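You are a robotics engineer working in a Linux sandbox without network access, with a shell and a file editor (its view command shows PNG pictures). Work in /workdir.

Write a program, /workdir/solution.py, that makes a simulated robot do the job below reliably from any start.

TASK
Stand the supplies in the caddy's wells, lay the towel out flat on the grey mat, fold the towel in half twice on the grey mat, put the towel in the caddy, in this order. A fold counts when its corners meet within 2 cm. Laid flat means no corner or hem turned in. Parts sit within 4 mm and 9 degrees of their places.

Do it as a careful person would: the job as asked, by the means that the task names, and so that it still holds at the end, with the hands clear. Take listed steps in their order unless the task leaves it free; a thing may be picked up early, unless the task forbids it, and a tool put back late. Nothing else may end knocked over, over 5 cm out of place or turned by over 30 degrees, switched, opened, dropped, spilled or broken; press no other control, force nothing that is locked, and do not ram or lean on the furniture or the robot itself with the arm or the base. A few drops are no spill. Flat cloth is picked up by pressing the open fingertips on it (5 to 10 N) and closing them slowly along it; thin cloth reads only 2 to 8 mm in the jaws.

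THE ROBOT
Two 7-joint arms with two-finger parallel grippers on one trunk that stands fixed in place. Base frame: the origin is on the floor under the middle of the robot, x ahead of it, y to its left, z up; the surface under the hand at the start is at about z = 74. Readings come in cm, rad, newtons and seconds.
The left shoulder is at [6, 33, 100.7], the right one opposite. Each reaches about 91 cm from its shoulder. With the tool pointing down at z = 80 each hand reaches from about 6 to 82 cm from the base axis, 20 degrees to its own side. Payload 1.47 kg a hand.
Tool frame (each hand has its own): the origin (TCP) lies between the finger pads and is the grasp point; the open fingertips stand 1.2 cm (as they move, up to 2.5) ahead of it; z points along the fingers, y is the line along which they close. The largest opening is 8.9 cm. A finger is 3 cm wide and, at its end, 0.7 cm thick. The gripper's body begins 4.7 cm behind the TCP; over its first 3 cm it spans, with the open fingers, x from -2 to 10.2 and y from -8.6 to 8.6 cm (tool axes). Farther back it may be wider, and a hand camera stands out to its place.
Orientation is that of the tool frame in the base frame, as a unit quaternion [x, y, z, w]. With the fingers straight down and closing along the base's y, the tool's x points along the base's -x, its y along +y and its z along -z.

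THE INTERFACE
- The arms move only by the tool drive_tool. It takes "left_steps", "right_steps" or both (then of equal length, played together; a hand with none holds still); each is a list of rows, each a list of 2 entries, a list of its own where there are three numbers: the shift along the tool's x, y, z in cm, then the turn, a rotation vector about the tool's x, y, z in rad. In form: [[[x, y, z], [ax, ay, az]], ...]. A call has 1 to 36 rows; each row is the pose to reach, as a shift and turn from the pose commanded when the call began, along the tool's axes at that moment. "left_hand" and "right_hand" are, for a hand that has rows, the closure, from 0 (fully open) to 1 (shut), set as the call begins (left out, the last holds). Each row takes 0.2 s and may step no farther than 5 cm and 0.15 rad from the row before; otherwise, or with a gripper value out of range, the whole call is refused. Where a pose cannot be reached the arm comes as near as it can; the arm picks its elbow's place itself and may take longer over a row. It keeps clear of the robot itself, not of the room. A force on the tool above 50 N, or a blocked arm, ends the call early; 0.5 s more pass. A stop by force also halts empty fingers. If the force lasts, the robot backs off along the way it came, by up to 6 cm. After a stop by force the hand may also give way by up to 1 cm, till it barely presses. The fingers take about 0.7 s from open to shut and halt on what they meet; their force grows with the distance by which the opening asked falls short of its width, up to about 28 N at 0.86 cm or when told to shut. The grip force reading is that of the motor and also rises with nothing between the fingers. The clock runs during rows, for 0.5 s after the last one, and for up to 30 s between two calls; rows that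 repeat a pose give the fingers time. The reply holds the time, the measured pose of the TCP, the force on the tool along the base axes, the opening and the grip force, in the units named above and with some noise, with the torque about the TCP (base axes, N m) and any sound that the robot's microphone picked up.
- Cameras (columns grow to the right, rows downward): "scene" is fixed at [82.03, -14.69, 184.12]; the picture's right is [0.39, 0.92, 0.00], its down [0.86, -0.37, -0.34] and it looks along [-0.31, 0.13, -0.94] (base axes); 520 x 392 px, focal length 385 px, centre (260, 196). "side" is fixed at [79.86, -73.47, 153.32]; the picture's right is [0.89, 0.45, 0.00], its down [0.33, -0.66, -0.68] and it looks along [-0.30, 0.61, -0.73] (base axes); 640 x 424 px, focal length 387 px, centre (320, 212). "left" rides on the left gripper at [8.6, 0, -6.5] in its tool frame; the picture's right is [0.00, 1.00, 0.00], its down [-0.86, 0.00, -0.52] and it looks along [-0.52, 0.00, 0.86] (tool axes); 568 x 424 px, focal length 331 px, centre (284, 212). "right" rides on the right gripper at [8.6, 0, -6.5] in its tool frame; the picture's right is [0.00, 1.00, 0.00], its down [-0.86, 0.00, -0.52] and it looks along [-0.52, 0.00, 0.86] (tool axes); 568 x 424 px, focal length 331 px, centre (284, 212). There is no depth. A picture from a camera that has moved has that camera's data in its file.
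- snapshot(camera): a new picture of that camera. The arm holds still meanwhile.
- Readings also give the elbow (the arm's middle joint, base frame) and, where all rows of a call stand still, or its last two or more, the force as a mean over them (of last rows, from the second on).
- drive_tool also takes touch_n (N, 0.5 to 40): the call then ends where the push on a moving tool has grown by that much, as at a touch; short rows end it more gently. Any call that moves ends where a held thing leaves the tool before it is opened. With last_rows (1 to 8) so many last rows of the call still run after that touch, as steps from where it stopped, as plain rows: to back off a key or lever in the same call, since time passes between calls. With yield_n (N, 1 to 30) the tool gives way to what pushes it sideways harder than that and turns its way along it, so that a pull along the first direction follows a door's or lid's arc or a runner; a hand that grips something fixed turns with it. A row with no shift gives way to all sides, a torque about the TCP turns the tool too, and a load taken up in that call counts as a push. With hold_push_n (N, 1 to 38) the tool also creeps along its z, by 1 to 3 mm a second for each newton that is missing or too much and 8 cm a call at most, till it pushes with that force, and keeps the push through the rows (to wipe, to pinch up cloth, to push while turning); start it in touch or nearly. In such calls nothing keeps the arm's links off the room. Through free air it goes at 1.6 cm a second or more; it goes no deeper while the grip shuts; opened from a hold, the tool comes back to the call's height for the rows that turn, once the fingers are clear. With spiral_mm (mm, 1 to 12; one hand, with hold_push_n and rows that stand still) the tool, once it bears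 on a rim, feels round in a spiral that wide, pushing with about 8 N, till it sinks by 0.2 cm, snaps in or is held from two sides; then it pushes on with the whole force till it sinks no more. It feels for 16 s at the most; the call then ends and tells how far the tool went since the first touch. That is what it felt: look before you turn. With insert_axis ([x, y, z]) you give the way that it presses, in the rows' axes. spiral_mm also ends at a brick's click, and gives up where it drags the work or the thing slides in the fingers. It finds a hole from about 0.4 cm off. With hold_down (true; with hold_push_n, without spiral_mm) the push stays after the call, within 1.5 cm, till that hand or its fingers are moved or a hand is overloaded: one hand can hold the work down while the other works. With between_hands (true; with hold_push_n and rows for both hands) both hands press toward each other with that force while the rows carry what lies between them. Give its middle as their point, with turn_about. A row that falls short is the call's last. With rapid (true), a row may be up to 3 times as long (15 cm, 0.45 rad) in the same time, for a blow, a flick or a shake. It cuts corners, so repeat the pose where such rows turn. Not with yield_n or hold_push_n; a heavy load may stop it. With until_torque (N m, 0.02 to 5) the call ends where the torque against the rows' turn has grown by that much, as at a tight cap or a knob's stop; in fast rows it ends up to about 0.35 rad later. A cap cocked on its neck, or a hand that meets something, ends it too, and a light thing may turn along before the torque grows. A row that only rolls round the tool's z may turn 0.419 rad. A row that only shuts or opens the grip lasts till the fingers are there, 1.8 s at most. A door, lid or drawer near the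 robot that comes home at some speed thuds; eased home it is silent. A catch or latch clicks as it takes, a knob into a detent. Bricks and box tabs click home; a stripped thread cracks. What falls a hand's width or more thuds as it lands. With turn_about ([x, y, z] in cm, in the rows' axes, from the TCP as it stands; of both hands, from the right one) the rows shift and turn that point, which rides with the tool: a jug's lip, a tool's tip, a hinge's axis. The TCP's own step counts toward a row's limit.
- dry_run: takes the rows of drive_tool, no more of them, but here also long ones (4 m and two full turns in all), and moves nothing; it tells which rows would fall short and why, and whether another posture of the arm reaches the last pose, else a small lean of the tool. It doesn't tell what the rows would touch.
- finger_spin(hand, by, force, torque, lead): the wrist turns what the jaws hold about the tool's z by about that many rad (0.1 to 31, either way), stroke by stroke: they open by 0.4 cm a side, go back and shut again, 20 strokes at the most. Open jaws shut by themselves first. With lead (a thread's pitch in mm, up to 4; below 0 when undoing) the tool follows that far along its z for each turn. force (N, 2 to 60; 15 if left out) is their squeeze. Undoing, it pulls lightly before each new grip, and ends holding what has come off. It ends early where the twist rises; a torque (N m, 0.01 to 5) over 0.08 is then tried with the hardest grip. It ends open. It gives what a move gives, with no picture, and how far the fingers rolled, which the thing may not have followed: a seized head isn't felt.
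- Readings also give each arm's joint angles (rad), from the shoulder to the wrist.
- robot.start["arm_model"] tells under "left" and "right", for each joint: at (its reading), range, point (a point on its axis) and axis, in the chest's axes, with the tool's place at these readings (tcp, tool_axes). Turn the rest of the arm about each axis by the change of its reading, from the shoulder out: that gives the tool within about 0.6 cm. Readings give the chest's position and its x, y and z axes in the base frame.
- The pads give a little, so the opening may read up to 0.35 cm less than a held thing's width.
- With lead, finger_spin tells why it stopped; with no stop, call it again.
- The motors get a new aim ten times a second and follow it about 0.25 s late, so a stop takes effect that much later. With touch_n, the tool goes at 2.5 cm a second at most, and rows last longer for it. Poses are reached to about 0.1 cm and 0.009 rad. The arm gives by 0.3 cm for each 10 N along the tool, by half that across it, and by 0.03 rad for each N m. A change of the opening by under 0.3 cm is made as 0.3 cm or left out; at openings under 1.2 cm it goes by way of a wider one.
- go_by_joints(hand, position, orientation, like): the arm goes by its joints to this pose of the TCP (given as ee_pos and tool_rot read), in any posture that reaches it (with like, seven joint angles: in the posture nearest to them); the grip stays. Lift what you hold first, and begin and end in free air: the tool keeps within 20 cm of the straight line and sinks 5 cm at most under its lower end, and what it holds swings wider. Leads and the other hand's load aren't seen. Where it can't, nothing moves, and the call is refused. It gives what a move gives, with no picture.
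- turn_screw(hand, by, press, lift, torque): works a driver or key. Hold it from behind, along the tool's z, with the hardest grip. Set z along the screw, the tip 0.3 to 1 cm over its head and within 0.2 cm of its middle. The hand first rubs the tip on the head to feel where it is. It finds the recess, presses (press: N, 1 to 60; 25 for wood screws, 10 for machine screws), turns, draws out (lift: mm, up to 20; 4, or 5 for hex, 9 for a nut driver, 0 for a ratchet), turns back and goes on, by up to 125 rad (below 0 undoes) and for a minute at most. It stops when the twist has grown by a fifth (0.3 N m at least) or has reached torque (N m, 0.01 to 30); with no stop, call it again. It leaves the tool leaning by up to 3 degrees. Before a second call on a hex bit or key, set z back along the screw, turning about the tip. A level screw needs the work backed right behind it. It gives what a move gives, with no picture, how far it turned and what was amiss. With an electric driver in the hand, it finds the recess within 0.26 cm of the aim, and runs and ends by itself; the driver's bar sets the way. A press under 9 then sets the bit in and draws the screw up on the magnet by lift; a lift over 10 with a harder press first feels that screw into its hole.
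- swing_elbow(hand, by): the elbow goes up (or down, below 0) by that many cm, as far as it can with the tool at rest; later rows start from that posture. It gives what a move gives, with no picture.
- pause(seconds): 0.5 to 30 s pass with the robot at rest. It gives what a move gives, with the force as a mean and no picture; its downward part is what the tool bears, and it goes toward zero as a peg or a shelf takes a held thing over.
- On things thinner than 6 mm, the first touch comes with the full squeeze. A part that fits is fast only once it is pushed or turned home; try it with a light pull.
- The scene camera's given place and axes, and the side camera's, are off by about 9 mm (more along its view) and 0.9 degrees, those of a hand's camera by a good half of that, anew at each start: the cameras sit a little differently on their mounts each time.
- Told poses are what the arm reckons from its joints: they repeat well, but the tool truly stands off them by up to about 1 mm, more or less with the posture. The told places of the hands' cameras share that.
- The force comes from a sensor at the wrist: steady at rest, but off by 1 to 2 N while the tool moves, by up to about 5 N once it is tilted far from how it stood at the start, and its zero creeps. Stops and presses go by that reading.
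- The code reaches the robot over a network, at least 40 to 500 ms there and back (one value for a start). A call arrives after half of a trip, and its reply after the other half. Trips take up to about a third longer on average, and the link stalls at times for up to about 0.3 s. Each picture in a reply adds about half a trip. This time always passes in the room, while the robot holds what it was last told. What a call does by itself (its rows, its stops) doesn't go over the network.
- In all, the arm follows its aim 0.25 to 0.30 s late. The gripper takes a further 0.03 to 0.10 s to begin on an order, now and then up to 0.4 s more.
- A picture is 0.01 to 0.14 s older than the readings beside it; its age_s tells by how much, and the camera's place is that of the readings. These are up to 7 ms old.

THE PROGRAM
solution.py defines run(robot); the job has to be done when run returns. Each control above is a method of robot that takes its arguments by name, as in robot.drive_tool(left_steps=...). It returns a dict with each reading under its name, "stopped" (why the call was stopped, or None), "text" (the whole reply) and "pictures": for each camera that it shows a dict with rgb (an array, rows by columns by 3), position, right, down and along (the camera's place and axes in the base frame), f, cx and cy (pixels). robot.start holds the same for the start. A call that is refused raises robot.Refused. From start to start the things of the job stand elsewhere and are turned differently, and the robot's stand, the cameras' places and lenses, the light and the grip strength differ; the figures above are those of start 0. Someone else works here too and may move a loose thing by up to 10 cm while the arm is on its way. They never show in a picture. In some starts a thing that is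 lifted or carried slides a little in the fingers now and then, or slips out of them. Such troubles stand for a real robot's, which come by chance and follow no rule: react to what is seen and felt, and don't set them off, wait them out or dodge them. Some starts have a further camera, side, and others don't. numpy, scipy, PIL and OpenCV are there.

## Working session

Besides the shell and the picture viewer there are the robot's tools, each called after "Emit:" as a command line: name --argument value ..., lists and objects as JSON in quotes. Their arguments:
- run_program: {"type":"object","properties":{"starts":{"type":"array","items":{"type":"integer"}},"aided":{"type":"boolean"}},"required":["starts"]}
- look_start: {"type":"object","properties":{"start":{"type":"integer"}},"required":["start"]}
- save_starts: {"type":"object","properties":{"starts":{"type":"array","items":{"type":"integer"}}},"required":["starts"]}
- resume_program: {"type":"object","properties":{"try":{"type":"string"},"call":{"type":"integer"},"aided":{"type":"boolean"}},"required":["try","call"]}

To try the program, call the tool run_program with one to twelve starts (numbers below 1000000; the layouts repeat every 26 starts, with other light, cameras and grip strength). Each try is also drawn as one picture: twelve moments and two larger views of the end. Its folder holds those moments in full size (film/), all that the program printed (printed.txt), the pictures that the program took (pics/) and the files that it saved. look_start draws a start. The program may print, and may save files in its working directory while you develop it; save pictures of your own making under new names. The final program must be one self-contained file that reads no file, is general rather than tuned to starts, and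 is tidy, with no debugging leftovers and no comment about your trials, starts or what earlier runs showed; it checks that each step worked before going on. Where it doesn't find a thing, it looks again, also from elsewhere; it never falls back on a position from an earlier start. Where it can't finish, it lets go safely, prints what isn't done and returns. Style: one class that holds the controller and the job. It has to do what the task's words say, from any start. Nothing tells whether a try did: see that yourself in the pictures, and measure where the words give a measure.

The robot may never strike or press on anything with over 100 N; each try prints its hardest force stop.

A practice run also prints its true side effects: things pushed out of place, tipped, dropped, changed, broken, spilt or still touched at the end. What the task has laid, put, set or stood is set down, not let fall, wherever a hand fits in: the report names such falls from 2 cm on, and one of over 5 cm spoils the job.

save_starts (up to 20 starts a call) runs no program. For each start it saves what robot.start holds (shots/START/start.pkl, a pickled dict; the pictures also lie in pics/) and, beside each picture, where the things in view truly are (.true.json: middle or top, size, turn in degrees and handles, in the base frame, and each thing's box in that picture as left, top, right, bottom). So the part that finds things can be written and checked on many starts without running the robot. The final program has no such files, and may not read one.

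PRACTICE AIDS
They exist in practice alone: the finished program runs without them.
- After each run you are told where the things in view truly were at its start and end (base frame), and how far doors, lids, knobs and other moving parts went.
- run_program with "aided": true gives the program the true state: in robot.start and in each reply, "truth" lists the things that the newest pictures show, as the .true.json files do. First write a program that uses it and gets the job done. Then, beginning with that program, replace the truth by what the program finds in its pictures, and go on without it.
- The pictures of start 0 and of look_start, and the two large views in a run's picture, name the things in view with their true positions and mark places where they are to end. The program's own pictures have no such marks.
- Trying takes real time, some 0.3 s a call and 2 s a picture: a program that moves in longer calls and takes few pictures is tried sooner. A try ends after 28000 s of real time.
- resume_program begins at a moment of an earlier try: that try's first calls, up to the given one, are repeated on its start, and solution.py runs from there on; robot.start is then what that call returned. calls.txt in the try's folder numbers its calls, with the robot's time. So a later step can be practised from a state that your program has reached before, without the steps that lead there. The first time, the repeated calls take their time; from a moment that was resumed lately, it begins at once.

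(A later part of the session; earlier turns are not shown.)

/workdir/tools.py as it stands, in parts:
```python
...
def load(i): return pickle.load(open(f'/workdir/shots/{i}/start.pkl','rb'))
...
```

```bash
cd /workdir && cat dev/hooks.py dev/tell.py dev/run_job.py dev/run_far.py; cat /tmp/ev.sh; cat dev/mock.py; ls runs | tail -30; nproc
```

```text
import pickle, time, traceback
np.set_printoptions(precision=2, suppress=True, linewidth=220)
_log = open('log.txt', 'w', buffering=1)
def log(*a): print(*a, file=_log)
def _short(v):
    if isinstance(v, Record):
        if hasattr(v, 'rgb'): return 'pic'
        return '{' + ' '.join(f'{k}={_short(x)}' for k, x in vars(v).items() if k not in ('parts', 'hull')) + '}'
    if isinstance(v, np.ndarray):
        if v.shape == (3, 3): return f'(yaw{np.degrees(angle(v[:,0])):.0f} z{v[:,2]})'
        return str(v) if v.size < 13 else f'array{v.shape}'
    if isinstance(v, (list, tuple)): return '[' + ','.join(_short(x) for x in v[:5]) + ']'
    if isinstance(v, float): return f'{v:.2f}'
    return str(v)[:40]
class TimeUp(Exception): pass
class Dev(Job):
    cap = 1e9
    def __init__(s, robot):
        s.truth = {}; s.n = 0; s.t0 = time.time(); s.depth = 0; s.notes = []
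        super().__init__(robot); s.note(robot.start)
        snap = robot.snapshot
        class R:
            Refused = robot.Refused; start = robot.start
            def __getattr__(_, k): return getattr(robot, k)
            def snapshot(_, camera):
                rep = snap(camera=camera); s.note(rep)
                tag = '/'.join([f.name for f in traceback.extract_stack() if f.name not in ('picture', 'look', 'snapshot', 'w', '<listcomp>', '<genexpr>')][-2:])
                pic = dict(rep['pictures'][camera]); pic['rgb'] = cv2.imencode('.png', pic['rgb'])[1]
                pickle.dump(dict(pic=pic, cam=camera, truth=s.truth, tag=tag, mounts=s.mounts, read={k: v for k, v in s.now.items() if k not in ('pictures', 'truth')}), open(f'snap{s.n:03d}_{camera}.pkl', 'wb'))
                log(' ' * s.depth, 'SNAP', s.n, camera, tag, f'wall={time.time()-s.t0:.0f}', s.tow() if s.mat is not None else ''); s.n += 1
                return rep
        s.robot = R()
    def tow(s):
        t = s.truth.get('towel')
        return '' if not t else f"{(np.array(t['own_corners'])-np.r_[s.mat.place[:2],74]).ravel().round(1)} {t['lies_open']}"
    def note(s, rep):
        for t in rep.get('truth', []) or []: s.truth[t['name']] = t
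    def drive(s, steps, opening=None, **kw):
        if s.now['t'] > s.cap: raise TimeUp()
        ok = super().drive(steps, opening, **kw); s.note(s.now)
        for h in steps: log(' ' * s.depth, f'drive {h[0]} n={len(steps[h])} t={s.now["t"]:.0f} o={_short(opening)}>{s.opening(h)}', s.pose(h), 'F', np.array(s.now[h + '_ft_force']), 'q', np.array(s.now[h + '_joint angles']).round(1), *kw, (s.now['stopped'] or '')[:110])
        if s.now['stopped'] and 'limit' in s.now['stopped']: s.notes.append('FORCE')
        return ok
    def move(s, ways, *a, **kw):
        ok = super().move(ways, *a, **kw)
        if not ok and not s.now['stopped']: log('SHORT', {h: w[-1] for h, w in ways.items()}, [l for l in s.now['text'].split('\n') if 'reach' in l]); s.notes.append('short')
        return ok
def trace(*names):
    for name in names:
        def wrapit(f, name):
            def w(s, *a, **kw):
                log(' ' * s.depth + '>' + name, *[_short(x) for x in a if not (isinstance(x, Record) and hasattr(x, 'parts'))]); s.depth += 1
                try: r = f(s, *a, **kw)
                finally: s.depth -= 1
                t = s.truth.get(a[0]) if a and isinstance(a[0], str) else None
                log(' ' * s.depth + '<' + name, _short(r), *(['TRUE', t['centre'], t['yaw'], t['tilt']] if t else []))
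                return r
            return w
        if hasattr(Dev, name): setattr(Dev, name, wrapit(getattr(Dev, name), name))
trace('clear_stack','take_heap','lay_long','hem_line','hover','take_stack','shows_cloth','folded','shows_seated','lies_in_bin','find_diagonal','find_long_hem','lay','measure','spot_corner','pinch','take_corner','stretch','drop_towel','spread','fold_once','fold_again','stow','set_mount', 'search', 'locate', 'fit', 'examine', 'hunt', 'plan', 'pick', 'put', 'looks_seated', 'stand_supply', 'go_by_joints', 'let_go')

def quick(j):
    """calibrate, find caddy and mat"""
    j.prepare(); j.find_caddy(); j.find_mat(); log('BED',j.bed)
def side_snap(j):
    j.robot.snapshot(camera='side' if 'side' in j.robot.start['pictures'] else 'scene')
def C4(j): return np.array(j.truth['towel']['own_corners'])-TABLE
def rel(j):
    C=C4(j); o=j.order; D=C[o]-np.r_[C[o[0],:2],0]
    return ' '.join(f'{x:.1f},{y:.1f}' for x,y,z in D[1:])+f' z{C[:,2].max():.1f} R{norm(C[:,None,:2]-C[:,:2]).max():.1f}'
def say(*a): print(*a,end=' ',flush=True)
def after(j,name,f):
    g=getattr(j,name)
    def w(*a,**k):
        r=g(*a,**k); f(r,*a,**k); return r
    setattr(j,name,w)
def tell(j):
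    aided='truth' in j.robot.start
    op=lambda: f"{100*j.truth['towel']['lies_open']:.0f}" if aided else ''
    after(j,'stand_supplies',lambda r: say(f'sup t={j.now["t"]:.0f}'))
    after(j,'empty_wells',lambda r,p: r and say('EMPTY',r))
    after(j,'lay_long',lambda r,*a: say('L' if r else 'L!'))
    after(j,'take_corner',lambda r,h,*a,**k: r or say('c!'+h[0]))
    after(j,'stretch',lambda r,*a: r or say('w0'))
    after(j,'hem_line',lambda r,*a: say(f'h{r:.0f}'))
    after(j,'lay',lambda r,toward,steep=False: say(('T' if toward else 'S' if steep else 'A')+('' if r else '!')))
    after(j,'is_flat',lambda r,s: say(op()+('f' if r else 'n')))
    after(j,'drop_towel',lambda r: say(f'DROP{j.now["t"]:.0f}'))
    def flat(r,xy):
        if r:
            say(f't={j.now["t"]:.0f}',(r.local.mean(0)-j.bed).round(1))
            if aided:
                C=C4(j); idx=[np.argmin(norm(C[:,:2]-c)) for c in r.corners]
                R,Lf=([1,2],[0,3]) if j.side>0 else ([0,3],[1,2])
                j.order=[idx[Lf[1]],idx[Lf[0]],idx[R[0]],idx[R[1]]]
    after(j,'spread',flat)
    def folded(r,shape,length,width):
        if aided:
            C,o=C4(j),j.order
            say('\n f1 '+' '.join('%.1f,%.1f'%tuple((C[o[a]]-C[o[b]])[:2]) for a,b in ((1,0),(2,3))) if length>30 else '| f2 '+rel(j))
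        say('ok' if r else 'BAD')
    after(j,'folded',folded)
    hasattr(j,'shows_cloth') and after(j,'shows_cloth',lambda r,h,p: say(f'left{int(r)} o{j.opening(h)}'))
    after(j,'pinch',lambda r,h,p,o,sw=None: sw is None or say(f'o{j.opening(h)}'))
    hasattr(j,'take_stack') and after(j,'take_stack',lambda r,*a: say('G' if r else 'G!'))
    def inbin(r,pic):
        seen=j.outline(pic,2,8.5); local=(seen.points-j.in_caddy(0,BIN_Y)[:2])@j.caddy.turn[:2,:2]
        say('\n bin',r,rel(j) if aided else '',f'a{seen.area:.0f}',local.min(0).round(1),local.max(0).round(1),f't={j.now["t"]:.0f}\n')
    after(j,'lies_in_bin',inbin)
    after(j,'clear_stack',lambda r,s: r is s or say('slid',r and rel(j) if aided else ''))
def run(robot):
    j=Dev(robot); tell(j); j.cap=1050
    try:
        j.prepare(); j.stand_supplies(); j.stow_towel(); side_snap(j); j.empty_wells(j.look_at_caddy())
        if j.now['t']<760:
            j.find_mat=lambda: None; j.stow_towel(); side_snap(j)
    except TimeUp: say('TIME')
    except RuntimeError as e: say('ERR',e)
    print({n:j.notes.count(n) for n in set(j.notes)})
def run(robot):
    j=Dev(robot); tell(j); j.cap=640
    try:
        quick(j); j.find_mat=lambda: None
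        while j.now['t']<450: j.stow_towel()
    except TimeUp: say('TIME')
    except RuntimeError as e: say('ERR',e)
    print({n:j.notes.count(n) for n in set(j.notes)})
grep -nE "SHORT|<take_corner False|<spot_corner None|<pinch False|<hover False|<go_by_joints False|<lay False|<stretch 0|>drop_towel|<lay_long|limit|SNAP.*(survey|find_long_hem)" runs/$1/log.txt | awk -v s=$2 '/lay_long/{c=1} c' | sed 's/array//g; s/  */ /g; s/wall=.*//; s/out of reach, approached as far as the arm can: //' | cut -c1-210 | head -${2:-50}
exec(open('/workdir/dev/off.py').read())
class Fake:
    class Refused(Exception): pass
    def __init__(s,st):
        s.start=load(st); s.now={k:v for k,v in s.start.items() if k!='pictures'}; s.poly=None; s.now['stopped']=None; s.hook=None; s.low=[]
    def drive_tool(s,**k):
        n=0
        for h in HANDS:
            if h+'_steps' in k:
                rows=np.array(k[h+'_steps']); n=len(rows); assert 1<=n<=36
                d=np.diff(np.r_[np.zeros((1,3)),rows[:,0]],axis=0); assert norm(d).max()<=5,norm(d).max()
                Rs=Rotation.from_rotvec(np.r_[np.zeros((1,3)),rows[:,1]]); a=(Rs[:-1].inv()*Rs[1:]).magnitude().max(); assert a<=.15,a
                R=Rotation.from_quat(s.now[h+'_tool_rot']); s.now[h+'_ee_pos']=(s.now[h+'_ee_pos']+R.apply(rows[-1,0])).tolist()
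                s.now[h+'_tool_rot']=(R*Rs[-1]).as_quat().tolist()
                if h+'_hand' in k: s.now[h+'_opening']=max(.9,WIDE*(1-k[h+'_hand'])); s.now[h+'_grip_force']=25*(k[h+'_hand']==1)
                s.tw(h)
        g=norm(np.subtract(s.now['left_ee_pos'],s.now['right_ee_pos'])); u=unit(np.subtract(s.now['right_ee_pos'],s.now['left_ee_pos']))
        f=3*(g>s.taut); s.now['left_ft_force']=u*f; s.now['right_ft_force']=-u*f
        s.now['t']+=.2*n+.8; return dict(s.now)
    taut=37
    def tw(s,h):
        ax=Rotation.from_quat(s.now[h+'_tool_rot']).as_matrix(); q=list(s.now[h+'_joint angles'])
        q[6]=wrap(angle(-ax[:,0])-Job.bearing(h,np.array(s.now[h+'_ee_pos']))-np.pi)*(1 if h=='left' else -1); s.now[h+'_joint angles']=q
    def go_by_joints(s,hand,position,orientation,like):
        s.now[hand+'_ee_pos']=position; s.now[hand+'_tool_rot']=orientation; s.tw(hand); s.now['t']+=3; return dict(s.now)
    def snapshot(s,camera):
        J=s.J; shot=dict(s.start['pictures'][camera]); im=np.full((424,568,3),200,np.uint8); shot['rgb']=im
        P=J.hand_picture(camera,shot,J.tcp(camera),J.axes(camera),J.opening(camera))
        for poly,col in ((J.mat.place[:2]+box((-24.5,24.5),(-22,22),(0,))[[0,1,3,2],:2],(120,120,120)),(J.caddy.place[:2]+box((-12.5,12.5),(-13.75,13.75),(0,))[[0,1,3,2],:2],(220,130,40)),(s.poly,(50,80,190))):
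            uv=np.mgrid[:424,:568][::-1].reshape(2,-1).T; xy=J.ground(P,uv,.3)
            from matplotlib.path import Path
            im.reshape(-1,3)[Path(poly).contains_points(xy)]=col
        return dict(pictures={camera:shot})
try: import matplotlib
except ImportError:
    import types
    class Path:
        def __init__(s,p): s.p=np.array(p)
        def contains_points(s,x):
            c=np.zeros(len(x),bool)
            for a,b in zip(s.p,np.roll(s.p,1,0)):
                c^=((a[1]>x[:,1])!=(b[1]>x[:,1]))&(x[:,0]<(b[0]-a[0])*(x[:,1]-a[1])/(b[1]-a[1]+1e-12)+a[0])
            return c
    m=types.ModuleType('matplotlib.path'); m.Path=Path; sys.modules['matplotlib']=types.ModuleType('matplotlib'); sys.modules['matplotlib.path']=m
def setup(st):
    J0,S,T=job('018',0); F=Fake(st); J=Job(F); F.J=J; J.mounts=J0.mounts; T=truth(st)
    J.caddy=Record(place=np.r_[np.array(T['caddy']['top'][:2])+[0,3.4],0],turn=np.eye(3))
    J.search=lambda *a: Record(place=np.r_[J.caddy.place[:2]-[-9.5,38],0],turn=np.eye(3)); J.find_mat(); J.follow_caddy=lambda p: None
    J.park('left'); J.park('right'); return J,F
def rect(J,x0,x1,y0,y1): return J.mat.place[:2]+np.array([[x0,y0],[x1,y0],[x1,y1],[x0,y1]])
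if __name__=='__main__':
  for st in (0,17,20,25):
    J,F=setup(st); b=J.bed[0]; print('start',st,J.bed)
    F.poly=rect(J,5,25,22,38); pts=J.survey(J.in_caddy(28,-5)); print('heap',J.take_heap(pts))
    first,along,out=J.line.first,J.line.along,J.line.out; print(first,along,out)
    F.poly=np.array([first,first+along*25+out*6,first+along*50,first+along*25-out*6]); print('diag',J.find_diagonal(J.survey(first+along*25)))
    F.poly=np.array([first+along*a+out*o for a,o in ((0,-3),(19.4,21.6),(25.3,17),(31.2,21.6),(50.6,-3))])
    for k in (0,1):
        J.hem_line=lambda p,a,b,f=iter((5,1) if k else (1,5)),g=J.hem_line: (g(p,a,b),next(f))[1]
        J.stretch=lambda pair,most,g=Job.stretch: (g(J,pair,most),most-4)[1]
        J.take_tip(J.other,F.poly,first); print('hem',J.find_long_hem()); del J.hem_line
    F.poly=rect(J,b-15.6+3,b+15.7+3,-19.9,19.9); J.is_flat=lambda s,f=iter((0,0,1,1,1)): next(f); flat=J.spread(J.on_mat(0,0)); print('smooth',flat.sides)
    F.poly=rect(J,b-15.6,b+15.7,-19.9,19.9); flat=J.measure(J.survey(J.on_mat(0,0))); print('f1',J.fold_once(flat))
    F.poly=rect(J,b,b+15.7,-20,20); strip=J.folded(flat,40.2,15.6); print('f2',J.fold_again(strip))
    F.poly=rect(J,b,b+16,0,20.3); stack=J.folded(strip,20.3,16); print(stack.sides)
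    J.shows_cloth=lambda h,p,f=iter((1,0)): (print('left',Job.shows_cloth(J,h,p),J.pose(h)),next(f))[1]
    rel=J.release
    def release(*h,**k): print('release at',J.pose(h[0])-np.r_[J.in_caddy(0,BIN_Y),0,0,0],J.now[h[0]+'_joint angles'][6]); rel(*h,**k)
    J.release=release
    print('stow',J.stow(stack)); F.poly=J.in_caddy(0,BIN_Y)[:2]+np.array([[-10,-8],[10,-8],[10,8],[-10,8]]); print(J.lies_in_bin(J.look_at_caddy()))
    print('out',J.take_heap(J.survey(J.in_caddy(28,-5)))); J.drop_towel(); J.let_go(); print(J.empty_wells(J.look_at_caddy()),J.now['t'])
028_start122
028_start124
028_start127
028_start128
028_start129
028_start143
029_start124
030_start131
030_start134
030_start136
030_start142
030_start144
030_start147
030_start150
030_start154
030_start155
030_start169
030_start176
030_start181
031_start25
032_start103
032_start129
032_start155
032_start181
032_start20
032_start25
032_start46
032_start51
032_start72
032_start77
2
```

```bash
cd /workdir && cat dev/off.py; for r in runs/03[02]_* runs/028_*; do echo -n "$r: "; grep -E "^ *<search" $r/log.txt | sed 's/<search//; s/  */ /g; s/turn=(yaw//; s/z\[[^]]*\])//' | tr '\n' ' '; echo; done; awk '/>search/{c++} c==2' runs/032_start181/log.txt | grep -E "search|SNAP|<locate|<fit" | head -40 | cut -c1-160
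```

```text
import sys; sys.path.insert(0,'/workdir')
from tools import *
import glob,time
np.set_printoptions(precision=2,suppress=True,linewidth=200)
exec(''.join(open(f).read() for f in sorted(glob.glob('/workdir/src/*.py'))))
def job(run,st):
    S=snaps(f'{run}_start{st}'); J=Job(Record(start=load(st%26))); J.mounts=S[-1]['mounts']
    for p in S:
        h=p['cam']
        if h in HANDS: p['P']=J.hand_picture(h,p['pic'],np.array(p['read'][h+'_ee_pos'])-TABLE,Rotation.from_quat(p['read'][h+'_tool_rot']).as_matrix(),p['read'][h+'_opening'])
    T=S[-1]['truth']
    if 'caddy' in T:
        J.caddy=Record(place=np.r_[np.array(T['caddy']['top'][:2])+[0,3.4],0],turn=spin(np.radians(T['caddy']['yaw']-90)))
        J.mat=Record(place=np.r_[T['grey mat']['top'][:2],0],turn=np.eye(3))
    return J,S,T
def pix(P,X): return Job.pixels(P,np.asarray(X,float)-P.position)
def draw(P,X,im=None,col=(255,0,0),r=1):
    im=(P.rgb.clip(0,1.1)*230).astype(np.uint8).copy() if im is None else im
    X=np.atleast_2d(X); X=np.c_[X,np.zeros(len(X))] if X.shape[1]==2 else X
    for u in pix(P,X): cv2.circle(im,tuple(int(np.clip(v,-999,1999)) for v in u),r,col,-1 if r<3 else 1)
    return im
runs/030_start131:  {place=[44.51 18.69 0. ] 0  score=0.86}  {place=[ 54.01 -19.3 0. ] -180  score=0.59} 
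runs/030_start134:  {place=[39.25 -6.36 0. ] -0  score=0.61}  {place=[ 49.55 -44.42 0. ] -0  score=0.31} 
runs/030_start136:  {place=[39.32 43.82 0. ] 0  score=0.76}  {place=[49.09 5.91 0. ] -1  score=0.47} 
runs/030_start142:  {place=[39.35 -5.94 0. ] -0  score=0.56}  {place=[ 48.86 -44.88 0. ] 0  score=0.33} 
runs/030_start144:  {place=[44.76 8.59 0. ] -0  score=0.45}  {place=[ 53.72 -30.04 0. ] -0  score=0.38} 
runs/030_start147:  {place=[39.5 58.79 0. ] 0  score=0.88}  {place=[49.03 20.74 0. ] 180  score=0.60} 
runs/030_start150:  {place=[ 39.4 -16.1 0. ] 0  score=0.78}  {place=[ 49.22 -54.41 0. ] -180  score=0.45} 
runs/030_start154:  {place=[44.46 48.51 0. ] 0  score=0.69}  {place=[53.82 10.93 0. ] 0  score=0.43} 
runs/030_start155:  {place=[ 44.23 -21.17 0. ] -0  score=0.68}  {place=[ 54.62 -58.81 0. ] -0  score=0.30} 
runs/030_start169:  {place=[39.38 53.3 0. ] 0  score=0.67}  {place=[49.37 16.15 0. ] -180  score=0.29} 
runs/030_start176:  {place=[ 39.47 -16.33 0. ] -0  score=0.90}  {place=[ 49.02 -54.31 0. ] -0  score=0.66} 
runs/030_start181:  {place=[ 44.78 -21.56 0. ] 0  score=0.54}  {place=[ 53.83 -59.84 0. ] 180  score=0.43} 
runs/032_start103:  {place=[ 44.5 -21.74 0. ] 0  score=0.66}  {place=[ 54.11 -59.64 0. ] 180  score=0.34} 
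runs/032_start129:  {place=[ 44.58 -21.31 0. ] 0  score=0.88}  {place=[ 54.02 -59.35 0. ] 0  score=0.62} 
runs/032_start155:  {place=[ 44.27 -21.16 0. ] -0  score=0.69}  {place=[ 54.55 -59.18 0. ] 180  score=0.39} 
runs/032_start181:  {place=[ 44.74 -21.54 0. ] 0  score=0.56}  {place=[46.17 26.24 0. ] 0  score=0.23} 
runs/032_start20:  {place=[ 39.55 -16.24 0. ] 0  score=0.89}  {place=[ 48.92 -54.22 0. ] -180  score=0.64} 
runs/032_start25:  {place=[ 44.56 -21.13 0. ] 1  score=0.75}  {place=[ 53.68 -58.92 0. ] -180  score=0.33} 
runs/032_start46:  {place=[ 39.93 -16.31 0. ] 1  score=0.68}  {place=[ 48.54 -54.86 0. ] -180  score=0.31} 
runs/032_start51:  {place=[ 44.67 -21.11 0. ] 0  score=0.89}  {place=[ 54.45 -59.17 0. ] 180  score=0.53} 
runs/032_start72:  {place=[ 39.5 -16.1 0. ] -0  score=0.67}  {place=[ 48.92 -53.98 0. ] 180  score=0.33} 
runs/032_start77:  {place=[ 44.34 -21.71 0. ] -0  score=0.68}  {place=[ 53.38 -59.43 0. ] -0  score=0.36} 
runs/028_start108:  {place=[39.72 -6.35 0. ] 0  score=0.84}  {place=[ 48.69 -44.43 0. ] -180  score=0.47} 
runs/028_start112:  {place=[44.5 18.76 0. ] 0  score=0.86}  {place=[ 53.06 -19.47 0. ] -1  score=0.30} 
runs/028_start115:  {place=[39.58 13.74 0. ] -0  score=0.61}  {place=[ 48.93 -24.13 0. ] 0  score=0.65} 
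runs/028_start116:  {place=[39.56 -6.2 0. ] 0  score=0.90}  {place=[ 48.87 -44.31 0. ] 0  score=0.50} 
runs/028_start119:  {place=[39.58 13.93 0. ] -0  score=0.67}  {place=[ 49.21 -23.72 0. ] 0  score=0.49} 
runs/028_start120:  {place=[44.63 18.75 0. ] 0  score=0.87}  {place=[ 53.8 -19.08 0. ] 180  score=0.65} 
runs/028_start122:  {place=[39.58 13.85 0. ] 0  score=0.85}  {place=[ 49.21 -24.22 0. ] 0  score=0.49} 
runs/028_start124:  {place=[ 39.19 -16.17 0. ] -0  score=0.68}  {place=[ 49.55 -53.87 0. ] -0  score=0.34} 
runs/028_start127:  {place=[44.44 8.74 0. ] 0  score=0.82}  {place=[ 54.2 -29.18 0. ] 180  score=0.51} 
runs/028_start128:  {place=[44.2 48.87 0. ] -0  score=0.69}  {place=[54.4 10.61 0. ] -0  score=0.32} 
runs/028_start129:  {place=[ 44.55 -21.3 0. ] 0  score=0.89}  {place=[ 53.98 -59.3 0. ] 180  score=0.63} 
runs/028_start143:  {place=[39.14 53.75 0. ] -0  score=0.71}  {place=[49.18 16.21 0. ] 180  score=0.35} 
>search 0.15
  SNAP 9 scene find_mat/search wall=64 
  <fit {place=[11.55 -6.34  0.  ] turn=(yaw91 z[0. 0. 1.]) score=0.25}
 <locate {place=[11.55 -6.34  0.  ] turn=(yaw91 z[0. 0. 1.]) score=0.25}
  SNAP 10 left find_mat/search wall=74 
  <fit {place=[48.27 29.26  0.  ] turn=(yaw-90 z[0. 0. 1.]) score=0.30}
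 <locate {place=[48.27 29.26  0.  ] turn=(yaw-90 z[0. 0. 1.]) score=0.30}
  SNAP 11 left find_mat/search wall=79 
  SNAP 12 left find_mat/search wall=86 
 <fit {place=[48.67 28.77  0.  ] turn=(yaw-90 z[0. 0. 1.]) score=0.23}
 <fit {place=[46.17 26.24  0.  ] turn=(yaw0 z[0. 0. 1.]) score=0.23}
 <fit {place=[48.66 28.77  0.  ] turn=(yaw90 z[0. 0. 1.]) score=0.23}
 <fit {place=[52.57 26.29  0.  ] turn=(yaw-180 z[0. 0. 1.]) score=0.23}
<search {place=[46.17 26.24  0.  ] turn=(yaw0 z[0. 0. 1.]) score=0.23}
  SNAP 13 right spread/survey wall=97 [ 28.2 -44.4   0.3  19.9 -51.7   0.4  20.6 -64.2   0.5  32.9 -43.3   2.7] 0.23
      SNAP 14 left take_corner/spot_corner wall=108 [ 28.2 -44.4   0.3  19.9 -51.7   0.4  20.6 -64.2   0.5  32.9 -43.3   2.7] 0.23
   SNAP 15 left find_diagonal/survey wall=214 [-18.6  -4.    0.2   6.6   2.7   1.3   6.8  10.    6.8  -6.7   9.2   0.4] 0.32
   SNAP 16 left find_diagonal/survey wall=216 [-18.6  -4.    0.2   6.6   2.7   1.3   6.8  10.    6.8  -6.7   9.2   0.4] 0.32
   SNAP 17 right find_diagonal/survey wall=225 [-18.6  -4.    0.2   6.6   2.7   1.3   6.8  10.    6.8  -6.7   9.2   0.4] 0.32
   SNAP 18 right find_diagonal/survey wall=230 [-18.6  -4.    0.2   6.6   2.7   1.3   6.8  10.    6.8  -6.7   9.2   0.4] 0.32
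   SNAP 19 left find_diagonal/survey wall=240 [-18.6  -4.    0.2   6.6   2.7   1.3   6.8  10.    6.8  -6.7   9.2   0.4] 0.32
```

```bash
cd /workdir && cat dev/t20.py; python3 dev/t20.py 032 | grep -E "^T| T |start|032" | cut -c1-190 | head -70
```

```text
import re,glob,sys,numpy as np
for d in sorted(sum([glob.glob(f'runs/{r}_start*') for r in sys.argv[1:]],[])):
    try: L=open(d+'/log.txt').read()
    except: continue
    L=re.sub(r'\n (?=\[)',' ',L); last=''; print(d); op={}
    for l in L.split('\n'):
        if '>lay ' in l: last={'True':'T','False':'A','False True':'S'}[l.strip()[5:]]; o0=dict(op)
        if '<stretch' in l: w=l.split()[-1]
        m=re.search(r'drive (\w) .*?>([\d.]+) ',l)
        if m: op[m.group(1)]=m.group(2)
        if 'SNAP' in l: sn=l.split()[1]
        if '<measure' in l and last:
            g=lambda k: np.array([float(x) for x in re.findall(r'-?\d+\.?\d*',re.search(k+r'=(\[\[.*?\]\]|\[.*?\]|[\d.]+)',l).group(1))])
            print('  ',sn,last,w,o0.get('l'),o0.get('r'),g('sides').round(1),g('bows').round(1),g('angles').round().astype(int),int(g('area')[0]),g('local').round().astype(int)); last=''
runs/032_start103
   23 T 37.49 0.55 0.28 [38.1 31.6 39.7 30.9] [1.1 0.2 0.9 0.8] [103  86  95 100] 1224 [-26  20 -26 -18   6 -17   5  23]
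   34 T 34.25 0.53 0.28 [38.5 31.5 37.7 25.1] [0.8 0.6 1.9 1.3] [97 86 99 65] 1112 [-27  20 -25 -18   7 -14  -2  22]
runs/032_start129
runs/032_start155
   25 T 36.18 0.35 0.29 [38.6 28.5 39.8 27.8] [0.3 0.5 0.9 0.5] [102 100 102  98] 1132 [-24  21 -24 -17   5 -17   3  23]
   33 T 35.73 0.32 0.32 [38.6 29.6 40.4 31.4] [0.8 0.6 0.9 0.2] [ 91  95  85 100] 1196 [-24  21 -24 -17   6 -19   7  22]
runs/032_start181
runs/032_start20
   23 T 35.69 0.44 0.4 [39.  29.4 39.8 28.5] [1.6 0.4 0.8 0.4] [90 98 95 94] 1193 [-20  20 -21 -19   9 -19   9  20]
runs/032_start25
   45 T 36.18 0.45 0.27 [39.3 31.  37.3 27.1] [1.4 0.3 1.  0.8] [ 97  79  99 118] 1129 [-29  21 -23 -18   8 -12  -2  24]
runs/032_start46
   24 T 35.84 0.28 0.48 [39.3 30.6 39.5 31.2] [0.5 0.6 0.8 0.3] [97 87 99 94] 1227 [-19  20 -22 -19   8 -21  12  18]
runs/032_start51
   37 T 35.67 0.48 0.55 [38.7 27.7 40.  25.6] [2.6 0.6 0.5 0.8] [98 78 96 92] 1004 [-24  20 -29 -18  -1 -19   1  21]
runs/032_start72
   47 T 37.43 0.29 0.29 [38.9 28.7 41.2 29.6] [0.8 0.7 0.8 0.2] [97 94 98 97] 1161 [-20  18 -19 -20   9 -22   9  20]
runs/032_start77
   23 T 33.88 0.39 0.31 [38.3 30.2 39.4 31. ] [0.3 0.8 0.8 0.3] [ 94 103  99  99] 1221 [-26  22 -24 -16   6 -17   5  22]
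```

```bash
cd /workdir && for r in runs/028_* runs/030_* runs/032_*; do s=${r##*start}; grep -hE "f1|bin" $r/printed.txt | tr '\n' ' ' | sed 's/ f1/\n f1/g' | grep f1 | sed "s/^/${r#runs\/} L$((s%26))/" | sed 's/_start/ /; s/ a[0-9]* \[.*//' | cut -c1-230; done
```

```text
028 108 L4 f1 0.1,0.1 0.1,1.2 ok o0.32 o1.15 | f2 0.1,0.2 -0.3,1.6 -0.4,1.0 z1.9 R1.6 ok | f2 0.2,0.2 -0.3,1.5 -0.3,0.6 z2.0 R1.5 ok slid 0.2,0.2 -0.3,1.5 -0.3,0.6 z2.0 R1.5 left0 o0.84 G   bin True 0.4,-0.2 1.8,-0.6 1.0,-0.8 z2.4
028 112 L8 f1 -0.6,0.4 0.6,1.4 ok o0.29 o0.48 | f2 -0.6,0.5 -0.2,0.8 -1.1,-0.3 z2.2 R1.4 ok left0 o0.84 G   bin True 0.5,0.3 1.4,0.1 0.7,0.6 z3.1 R1.4
028 112 L8 f1 0.3,0.3 0.4,0.4 ok o0.44 | f2 0.3,0.3 0.1,0.3 -0.3,-1.0 z2.2 R1.4 ok TIME {} 
028 115 L11 f1 -0.1,0.3 -0.6,1.1 ok o0.48 | f2 -0.1,0.3 -0.9,0.6 -0.2,-0.7 z2.0 R1.5 ok left0 o0.96 G   bin True 0.4,0.4 1.2,0.9 -0.1,1.0 z2.6 R1.5
028 115 L11 f1 -0.7,0.4 -0.1,1.3 ok o0.4 | f2 -0.7,0.4 -0.1,-0.8 -0.3,-1.5 z2.0 R1.9 ok left0 o1.04 G   bin True -0.1,-0.2 -0.3,-0.6 -0.3,-0.1 z3.1 R0.7
028 116 L12 f1 -0.3,0.8 -0.1,1.2 ok o0.26 o0.53 | f2 -0.3,0.9 0.2,1.1 0.2,-0.3 z2.0 R1.4 ok left0 o1.09 G   bin True 0.9,-0.3 2.1,-0.1 1.0,-0.3 z3.2 R2.1
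028 116 L12 f1 -0.3,0.2 -0.7,0.7 ok o0.49 | f2 -0.2,0.2 -0.7,1.0 -0.3,-0.6 z2.0 R1.6 ok TIME {} 
028 119 L15 f1 -0.3,0.6 -0.7,1.0 ok o0.49 | f2 -0.3,0.5 -0.8,0.7 -0.2,-0.9 z2.0 R1.7 ok left0 o0.99 G   bin True 1.7,0.5 1.9,0.9 1.6,0.6 z3.1 R2.1
028 120 L16 f1 0.0,0.3 0.3,0.8 ok o0.8 | f2 0.0,0.3 0.0,0.7 -0.1,0.2 z2.1 R0.7 ok left0 o0.92 G   bin True 0.5,0.4 1.5,0.1 0.7,0.4 z2.6 R1.5
028 120 L16 f1 -0.3,0.5 -0.4,0.8 ok o0.57 | f2 -0.3,0.5 -0.5,0.5 0.2,-0.9 z2.1 R1.6 ok left0 o1.15 G   bin True -0.2,-0.5 0.9,-0.3 -0.1,-0.3 z2.4 R1.1
028 122 L18 f1 -0.4,0.4 -1.0,0.9 ok o0.44 | f2 -0.5,0.5 -1.4,0.6 -0.4,-0.9 z2.0 R1.8 ok left0 o1.0 G   bin True 0.3,-0.2 0.4,0.5 0.2,-0.1 z3.4 R0.7
028 122 L18 f1 -0.5,0.3 -0.5,1.2 ok o0.44 | f2 -0.5,0.3 -0.5,0.0 0.2,-1.1 z1.9 R1.6 ok left0 o0.89 G   bin True 0.0,0.1 0.1,-0.1 0.1,0.5 z3.4 R0.6
028 127 L23 f1 -0.4,0.4 0.0,1.3 ok o0.6 | f2 -0.2,0.4 0.3,0.3 0.1,-0.7 z2.0 R1.1 ok left0 o1.15 G   bin True 0.8,1.2 1.9,0.7 1.0,0.7 z4.4 R2.0
028 127 L23 f1 -0.3,0.7 -0.3,1.2 ok o0.48 | f2 -0.3,0.7 -0.1,1.2 -0.1,-0.2 z2.0 R1.4 ok left0 o1.12 G   bin True 8.0,-11.7 8.7,-12.4 8.1,-12.5 z3.0 R15.1
028 128 L24 f1 -0.4,0.4 0.4,1.0 ok o0.37 | f2 -0.4,0.5 -0.1,0.2 -1.2,-1.1 z2.8 R1.8 ok left0 o1.24 G   bin True 1.2,0.1 2.0,-0.3 0.9,0.5 z3.7 R2.0
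028 128 L24 f1 0.9,0.3 -0.2,0.4 ok o0.37 | f2 0.9,0.3 0.0,1.4 0.3,-1.1 z1.7 R2.5 ok left0 o0.78 G   bin True 0.1,-0.6 1.0,-0.6 0.0,-0.1 z3.5 R1.2
028 143 L13 f1 0.0,-0.1 0.0,0.1 ok o0.44 | f2 -0.1,-0.1 -0.2,0.3 0.0,-1.3 z2.0 R1.6 ok left0 o1.12 G   bin True 1.5,0.4 2.5,0.0 1.4,-0.6 z4.3 R2.5
028 143 L13 f1 -0.1,0.7 -0.2,1.0 ok TIME {} 
030 131 L1 f1 -0.3,0.9 -0.6,1.1 ok o0.49 | f2 -0.3,0.8 -0.8,0.9 -0.2,-0.4 z2.1 R1.4 ok left0 o1.13 G   bin True 2.5,0.7 3.1,0.9 2.8,0.7 z3.6 R3.2
030 131 L1 f1 -0.3,0.6 -0.3,1.1 ok o0.43 | f2 -0.2,0.7 -0.7,0.9 -0.2,-0.6 z2.0 R1.6 ok left0 o0.99 G   bin True 0.7,-0.1 0.7,-0.1 -0.3,-0.8 z2.3 R1.2
030 134 L4 f1 -0.2,1.0 -0.4,1.1 ok o0.56 | f2 -0.1,1.0 -0.3,0.8 0.1,-0.5 z2.0 R1.5 ok left0 o1.47 G   bin True 1.5,0.1 1.6,-0.1 0.0,-1.0 z1.6 R1.9
030 136 L6 f1 -0.1,0.7 0.5,1.0 ok o0.45 | f2 -0.1,0.7 0.1,0.7 -0.6,-0.5 z2.1 R1.4 ok left0 o0.95 G   bin True 0.0,0.3 0.9,-0.2 0.0,0.0 z2.5 R1.0
030 136 L6 f1 0.5,0.3 0.8,1.2 ok o0.53 | f2 0.5,0.4 0.4,0.9 -0.4,0.1 z2.7 R1.1 ok left0 o0.93 G   bin True 0.7,-0.1 1.2,-0.9 0.2,-0.5 z3.1 R1.5
030 142 L12 f1 -0.4,0.7 -0.2,1.3 ok o0.49 | f2 -0.2,0.8 -0.4,0.6 0.0,-0.8 z2.0 R1.6 ok left0 o1.05 G   bin True 0.4,-0.1 0.7,-0.3 -0.1,-0.4 z2.8 R0.8
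030 142 L12 f1 0.2,-0.3 -0.5,1.4 ok o0.32 o0.53 | f2 0.2,-0.3 -0.4,0.1 -0.3,-1.5 z2.6 R1.6 ok left0 o0.94 G   bin True 0.2,0.3 0.0,0.9 -0.7,0.7 z3.2 R1.0
030 144 L14 f1 -0.6,0.7 0.3,1.2 ok o0.53 | f2 -0.5,0.7 0.0,0.5 -0.3,-0.5 z2.0 R1.2 ok left0 o1.25 G   bin True 0.8,0.5 1.3,-0.2 0.8,0.1 z2.8 R1.3
030 147 L17 f1 0.2,0.8 0.1,1.0 ok o0.45 | f2 0.1,0.8 0.0,0.6 -0.3,-0.4 z2.1 R1.3 ok left0 o0.73 G   bin True 0.5,-0.4 0.1,0.2 -0.3,-0.3 z2.1 R0.8
030 150 L20 f1 0.5,0.3 -0.6,1.2 ok o0.43 | f2 0.6,0.3 -0.2,0.7 0.5,-0.8 z2.0 R1.7 ok | f2 0.5,0.4 -0.3,0.7 0.4,-0.8 z2.0 R1.7 ok slid 0.5,0.4 -0.3,0.7 0.4,-0.8 z2.0 R1.7 left0 o1.28 G   bin True 1.6,-1.1 1.7,-0.4 0.4,-1.6 z3.1 R1.
030 154 L24 f1 -0.4,0.5 0.0,0.6 ok o0.44 | f2 -0.4,0.4 -0.5,-0.1 -0.7,-1.1 z2.1 R1.5 ok left0 o1.24 G   bin True 0.1,-0.3 0.4,-0.4 -0.6,-0.6 z3.6 R1.0
030 154 L24 f1 0.1,0.7 0.9,1.6 ok o0.44 | f2 0.1,0.7 -0.1,0.3 -0.9,-0.4 z2.1 R1.5 ok left0 o0.88 G   bin True 1.3,-0.3 2.5,0.2 1.6,0.3 z3.4 R2.5
030 169 L13 f1 -0.6,1.1 -0.2,0.9 ok o0.44 | f2 -0.6,1.2 -0.6,0.9 -0.5,-0.3 z2.2 R1.5 ok left0 o1.08 G   bin True 0.5,-0.4 1.0,0.0 0.4,0.1 z2.6 R1.0
030 169 L13 f1 -0.3,1.4 0.7,1.6 ok o0.52 | f2 -0.3,1.4 0.0,0.9 -0.7,0.1 z2.1 R1.4 ok left0 o0.88 G   bin True 1.0,0.2 1.1,-0.5 0.6,-0.2 z2.7 R1.2
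030 176 L20 f1 1.1,0.3 -0.3,1.3 ok o0.32 o0.69 | f2 1.0,0.3 1.0,0.4 0.5,-1.1 z3.3 R1.6 ok | f2 1.1,0.3 1.1,0.4 0.6,-1.2 z3.1 R1.7 ok slid 1.1,0.3 1.1,0.4 0.6,-1.2 z3.1 R1.7 left0 o1.03 G   bin True -0.4,-1.2 0.5,-1.1 0.4,0.0 z3.0 
032 155 L25 f1 0.5,0.7 0.3,1.5 ok o0.49 | f2 0.5,0.8 0.7,0.4 0.2,0.2 z2.4 R0.9 ok | f2 0.6,0.8 0.8,0.4 0.3,0.0 z2.3 R1.0 ok | f2 0.5,0.8 0.7,0.5 0.3,-0.1 z2.3 R0.9 ok slid 0.5,0.8 0.7,0.5 0.3,-0.1 z2.3 R0.9 left0 o1.04 G   bin Tru
032 20 L20 f1 0.5,0.4 -0.1,1.4 ok o0.47 | f2 0.6,0.4 0.0,0.4 -0.7,-1.3 z3.1 R2.1 ok | f2 0.5,0.4 0.0,0.4 -0.6,-1.3 z3.1 R2.0 ok slid 0.5,0.4 0.0,0.4 -0.6,-1.3 z3.1 R2.0 left0 o1.27 G   bin True 1.9,-0.1 2.6,0.1 2.3,0.5 z4.0 R2.6
032 46 L20 f1 0.3,0.7 0.3,1.6 ok o0.6 | f2 0.4,0.7 0.2,-0.5 -0.2,-1.0 z2.1 R1.8 ok | f2 0.4,0.7 0.0,-0.3 0.1,-3.0 z2.0 R3.7 ok | f2 0.4,0.7 0.1,-0.4 0.2,-3.1 z2.0 R3.8 ok slid 0.4,0.7 0.1,-0.4 0.2,-3.1 z2.0 R3.8 left0 o1.04 G   bi
032 72 L20 f1 -0.2,0.5 -0.1,1.2 ok o0.45 | f2 -0.1,0.5 -0.3,0.5 -0.4,-0.5 z2.2 R1.0 ok | f2 -0.1,0.4 -0.4,0.4 -0.4,-0.7 z2.2 R1.1 ok slid -0.1,0.4 -0.4,0.4 -0.4,-0.7 z2.2 R1.1 left0 o1.15 G   bin True 0.8,0.0 1.8,0.2 0.7,0.2 z2.5 
```

```bash
cd /workdir && ls runs/030_start131 | grep -v snap; head -c 1500 runs/030_start131/calls.txt; python3 - <<'E'
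import pickle,glob
f=sorted(glob.glob('/workdir/runs/030_start131/snap*'))[-2]
p=pickle.load(open(f,'rb')); print(p['truth']['towel'])
E
```

```text
calls.txt
film
film.png
log.txt
pics
printed.txt
solution.py
1 3.8 s go_by_joints
2 4.6 s drive_tool
3 4.6 s snapshot
4 7.2 s drive_tool
5 7.3 s snapshot
6 11.9 s drive_tool
7 12.0 s snapshot
8 15.4 s drive_tool
9 18.9 s go_by_joints
10 19.6 s drive_tool
11 19.7 s snapshot
12 22.3 s drive_tool
13 22.4 s snapshot
14 27.0 s drive_tool
15 27.0 s snapshot
16 30.4 s drive_tool
17 30.5 s snapshot
18 35.8 s drive_tool
19 35.9 s snapshot
20 41.3 s drive_tool
21 41.4 s snapshot
22 43.9 s go_by_joints
23 46.0 s drive_tool
24 46.1 s snapshot
25 48.9 s drive_tool
26 49.0 s snapshot
27 51.8 s drive_tool
28 51.9 s snapshot
29 60.5 s drive_tool
30 60.6 s snapshot
31 63.6 s drive_tool
32 63.6 s snapshot
33 66.4 s drive_tool
34 67.6 s drive_tool
35 68.8 s drive_tool
36 72.9 s drive_tool
37 73.0 s snapshot
38 74.7 s drive_tool
39 74.8 s snapshot
40 78.2 s drive_tool
41 96.5 s drive_tool
42 98.1 s drive_tool
43 99.7 s drive_tool
44 101.1 s drive_tool
45 101.2 s snapshot
46 106.2 s drive_tool
47 106.3 s snapshot
48 109.0 s drive_tool
49 109.1 s snapshot
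50 112.1 s drive_tool
51 113.3 s drive_tool
52 114.5 s drive_tool
53 118.7 s drive_tool
54 118.7 s snapshot
55 120.5 s drive_tool
56 120.5 s snapshot
57 123.9 s drive_tool
58 142.4 s drive_tool
59 144.1 s drive_tool
60 145.6 s drive_tool
61 147.0 s drive_tool
62 147.1 s snapshot
63 149.7 s drive_tool
64 149.7 s snapshot
65 152.8 s drive_tool
66 152.9 s snapshot
67 156.0 s drive_tool
68 157.9 s drive_tool
69 159.1 s drive_tool
70 162.7 s drive_tool
71 162.7 s snapshot
72 164.5 s drive_tool
73 164.5 s snapsh{'name': 'towel', 'centre': [45.8, 15.7, 76.4], 'corners': [[35.4, 22.3, 76.2], [41.3, 6.9, 76.7], [55.0, 8.8, 75.7], [53.3, 22.8, 75.8]], 'top_z': 79.0, 'own_corners': [[55.0, 8.8, 75.1], [54.3, 8.9, 74.7], [54.0, 8.1, 76.3], [55.0, 8.8, 75.7]], 'lies_open': 0.23}
```

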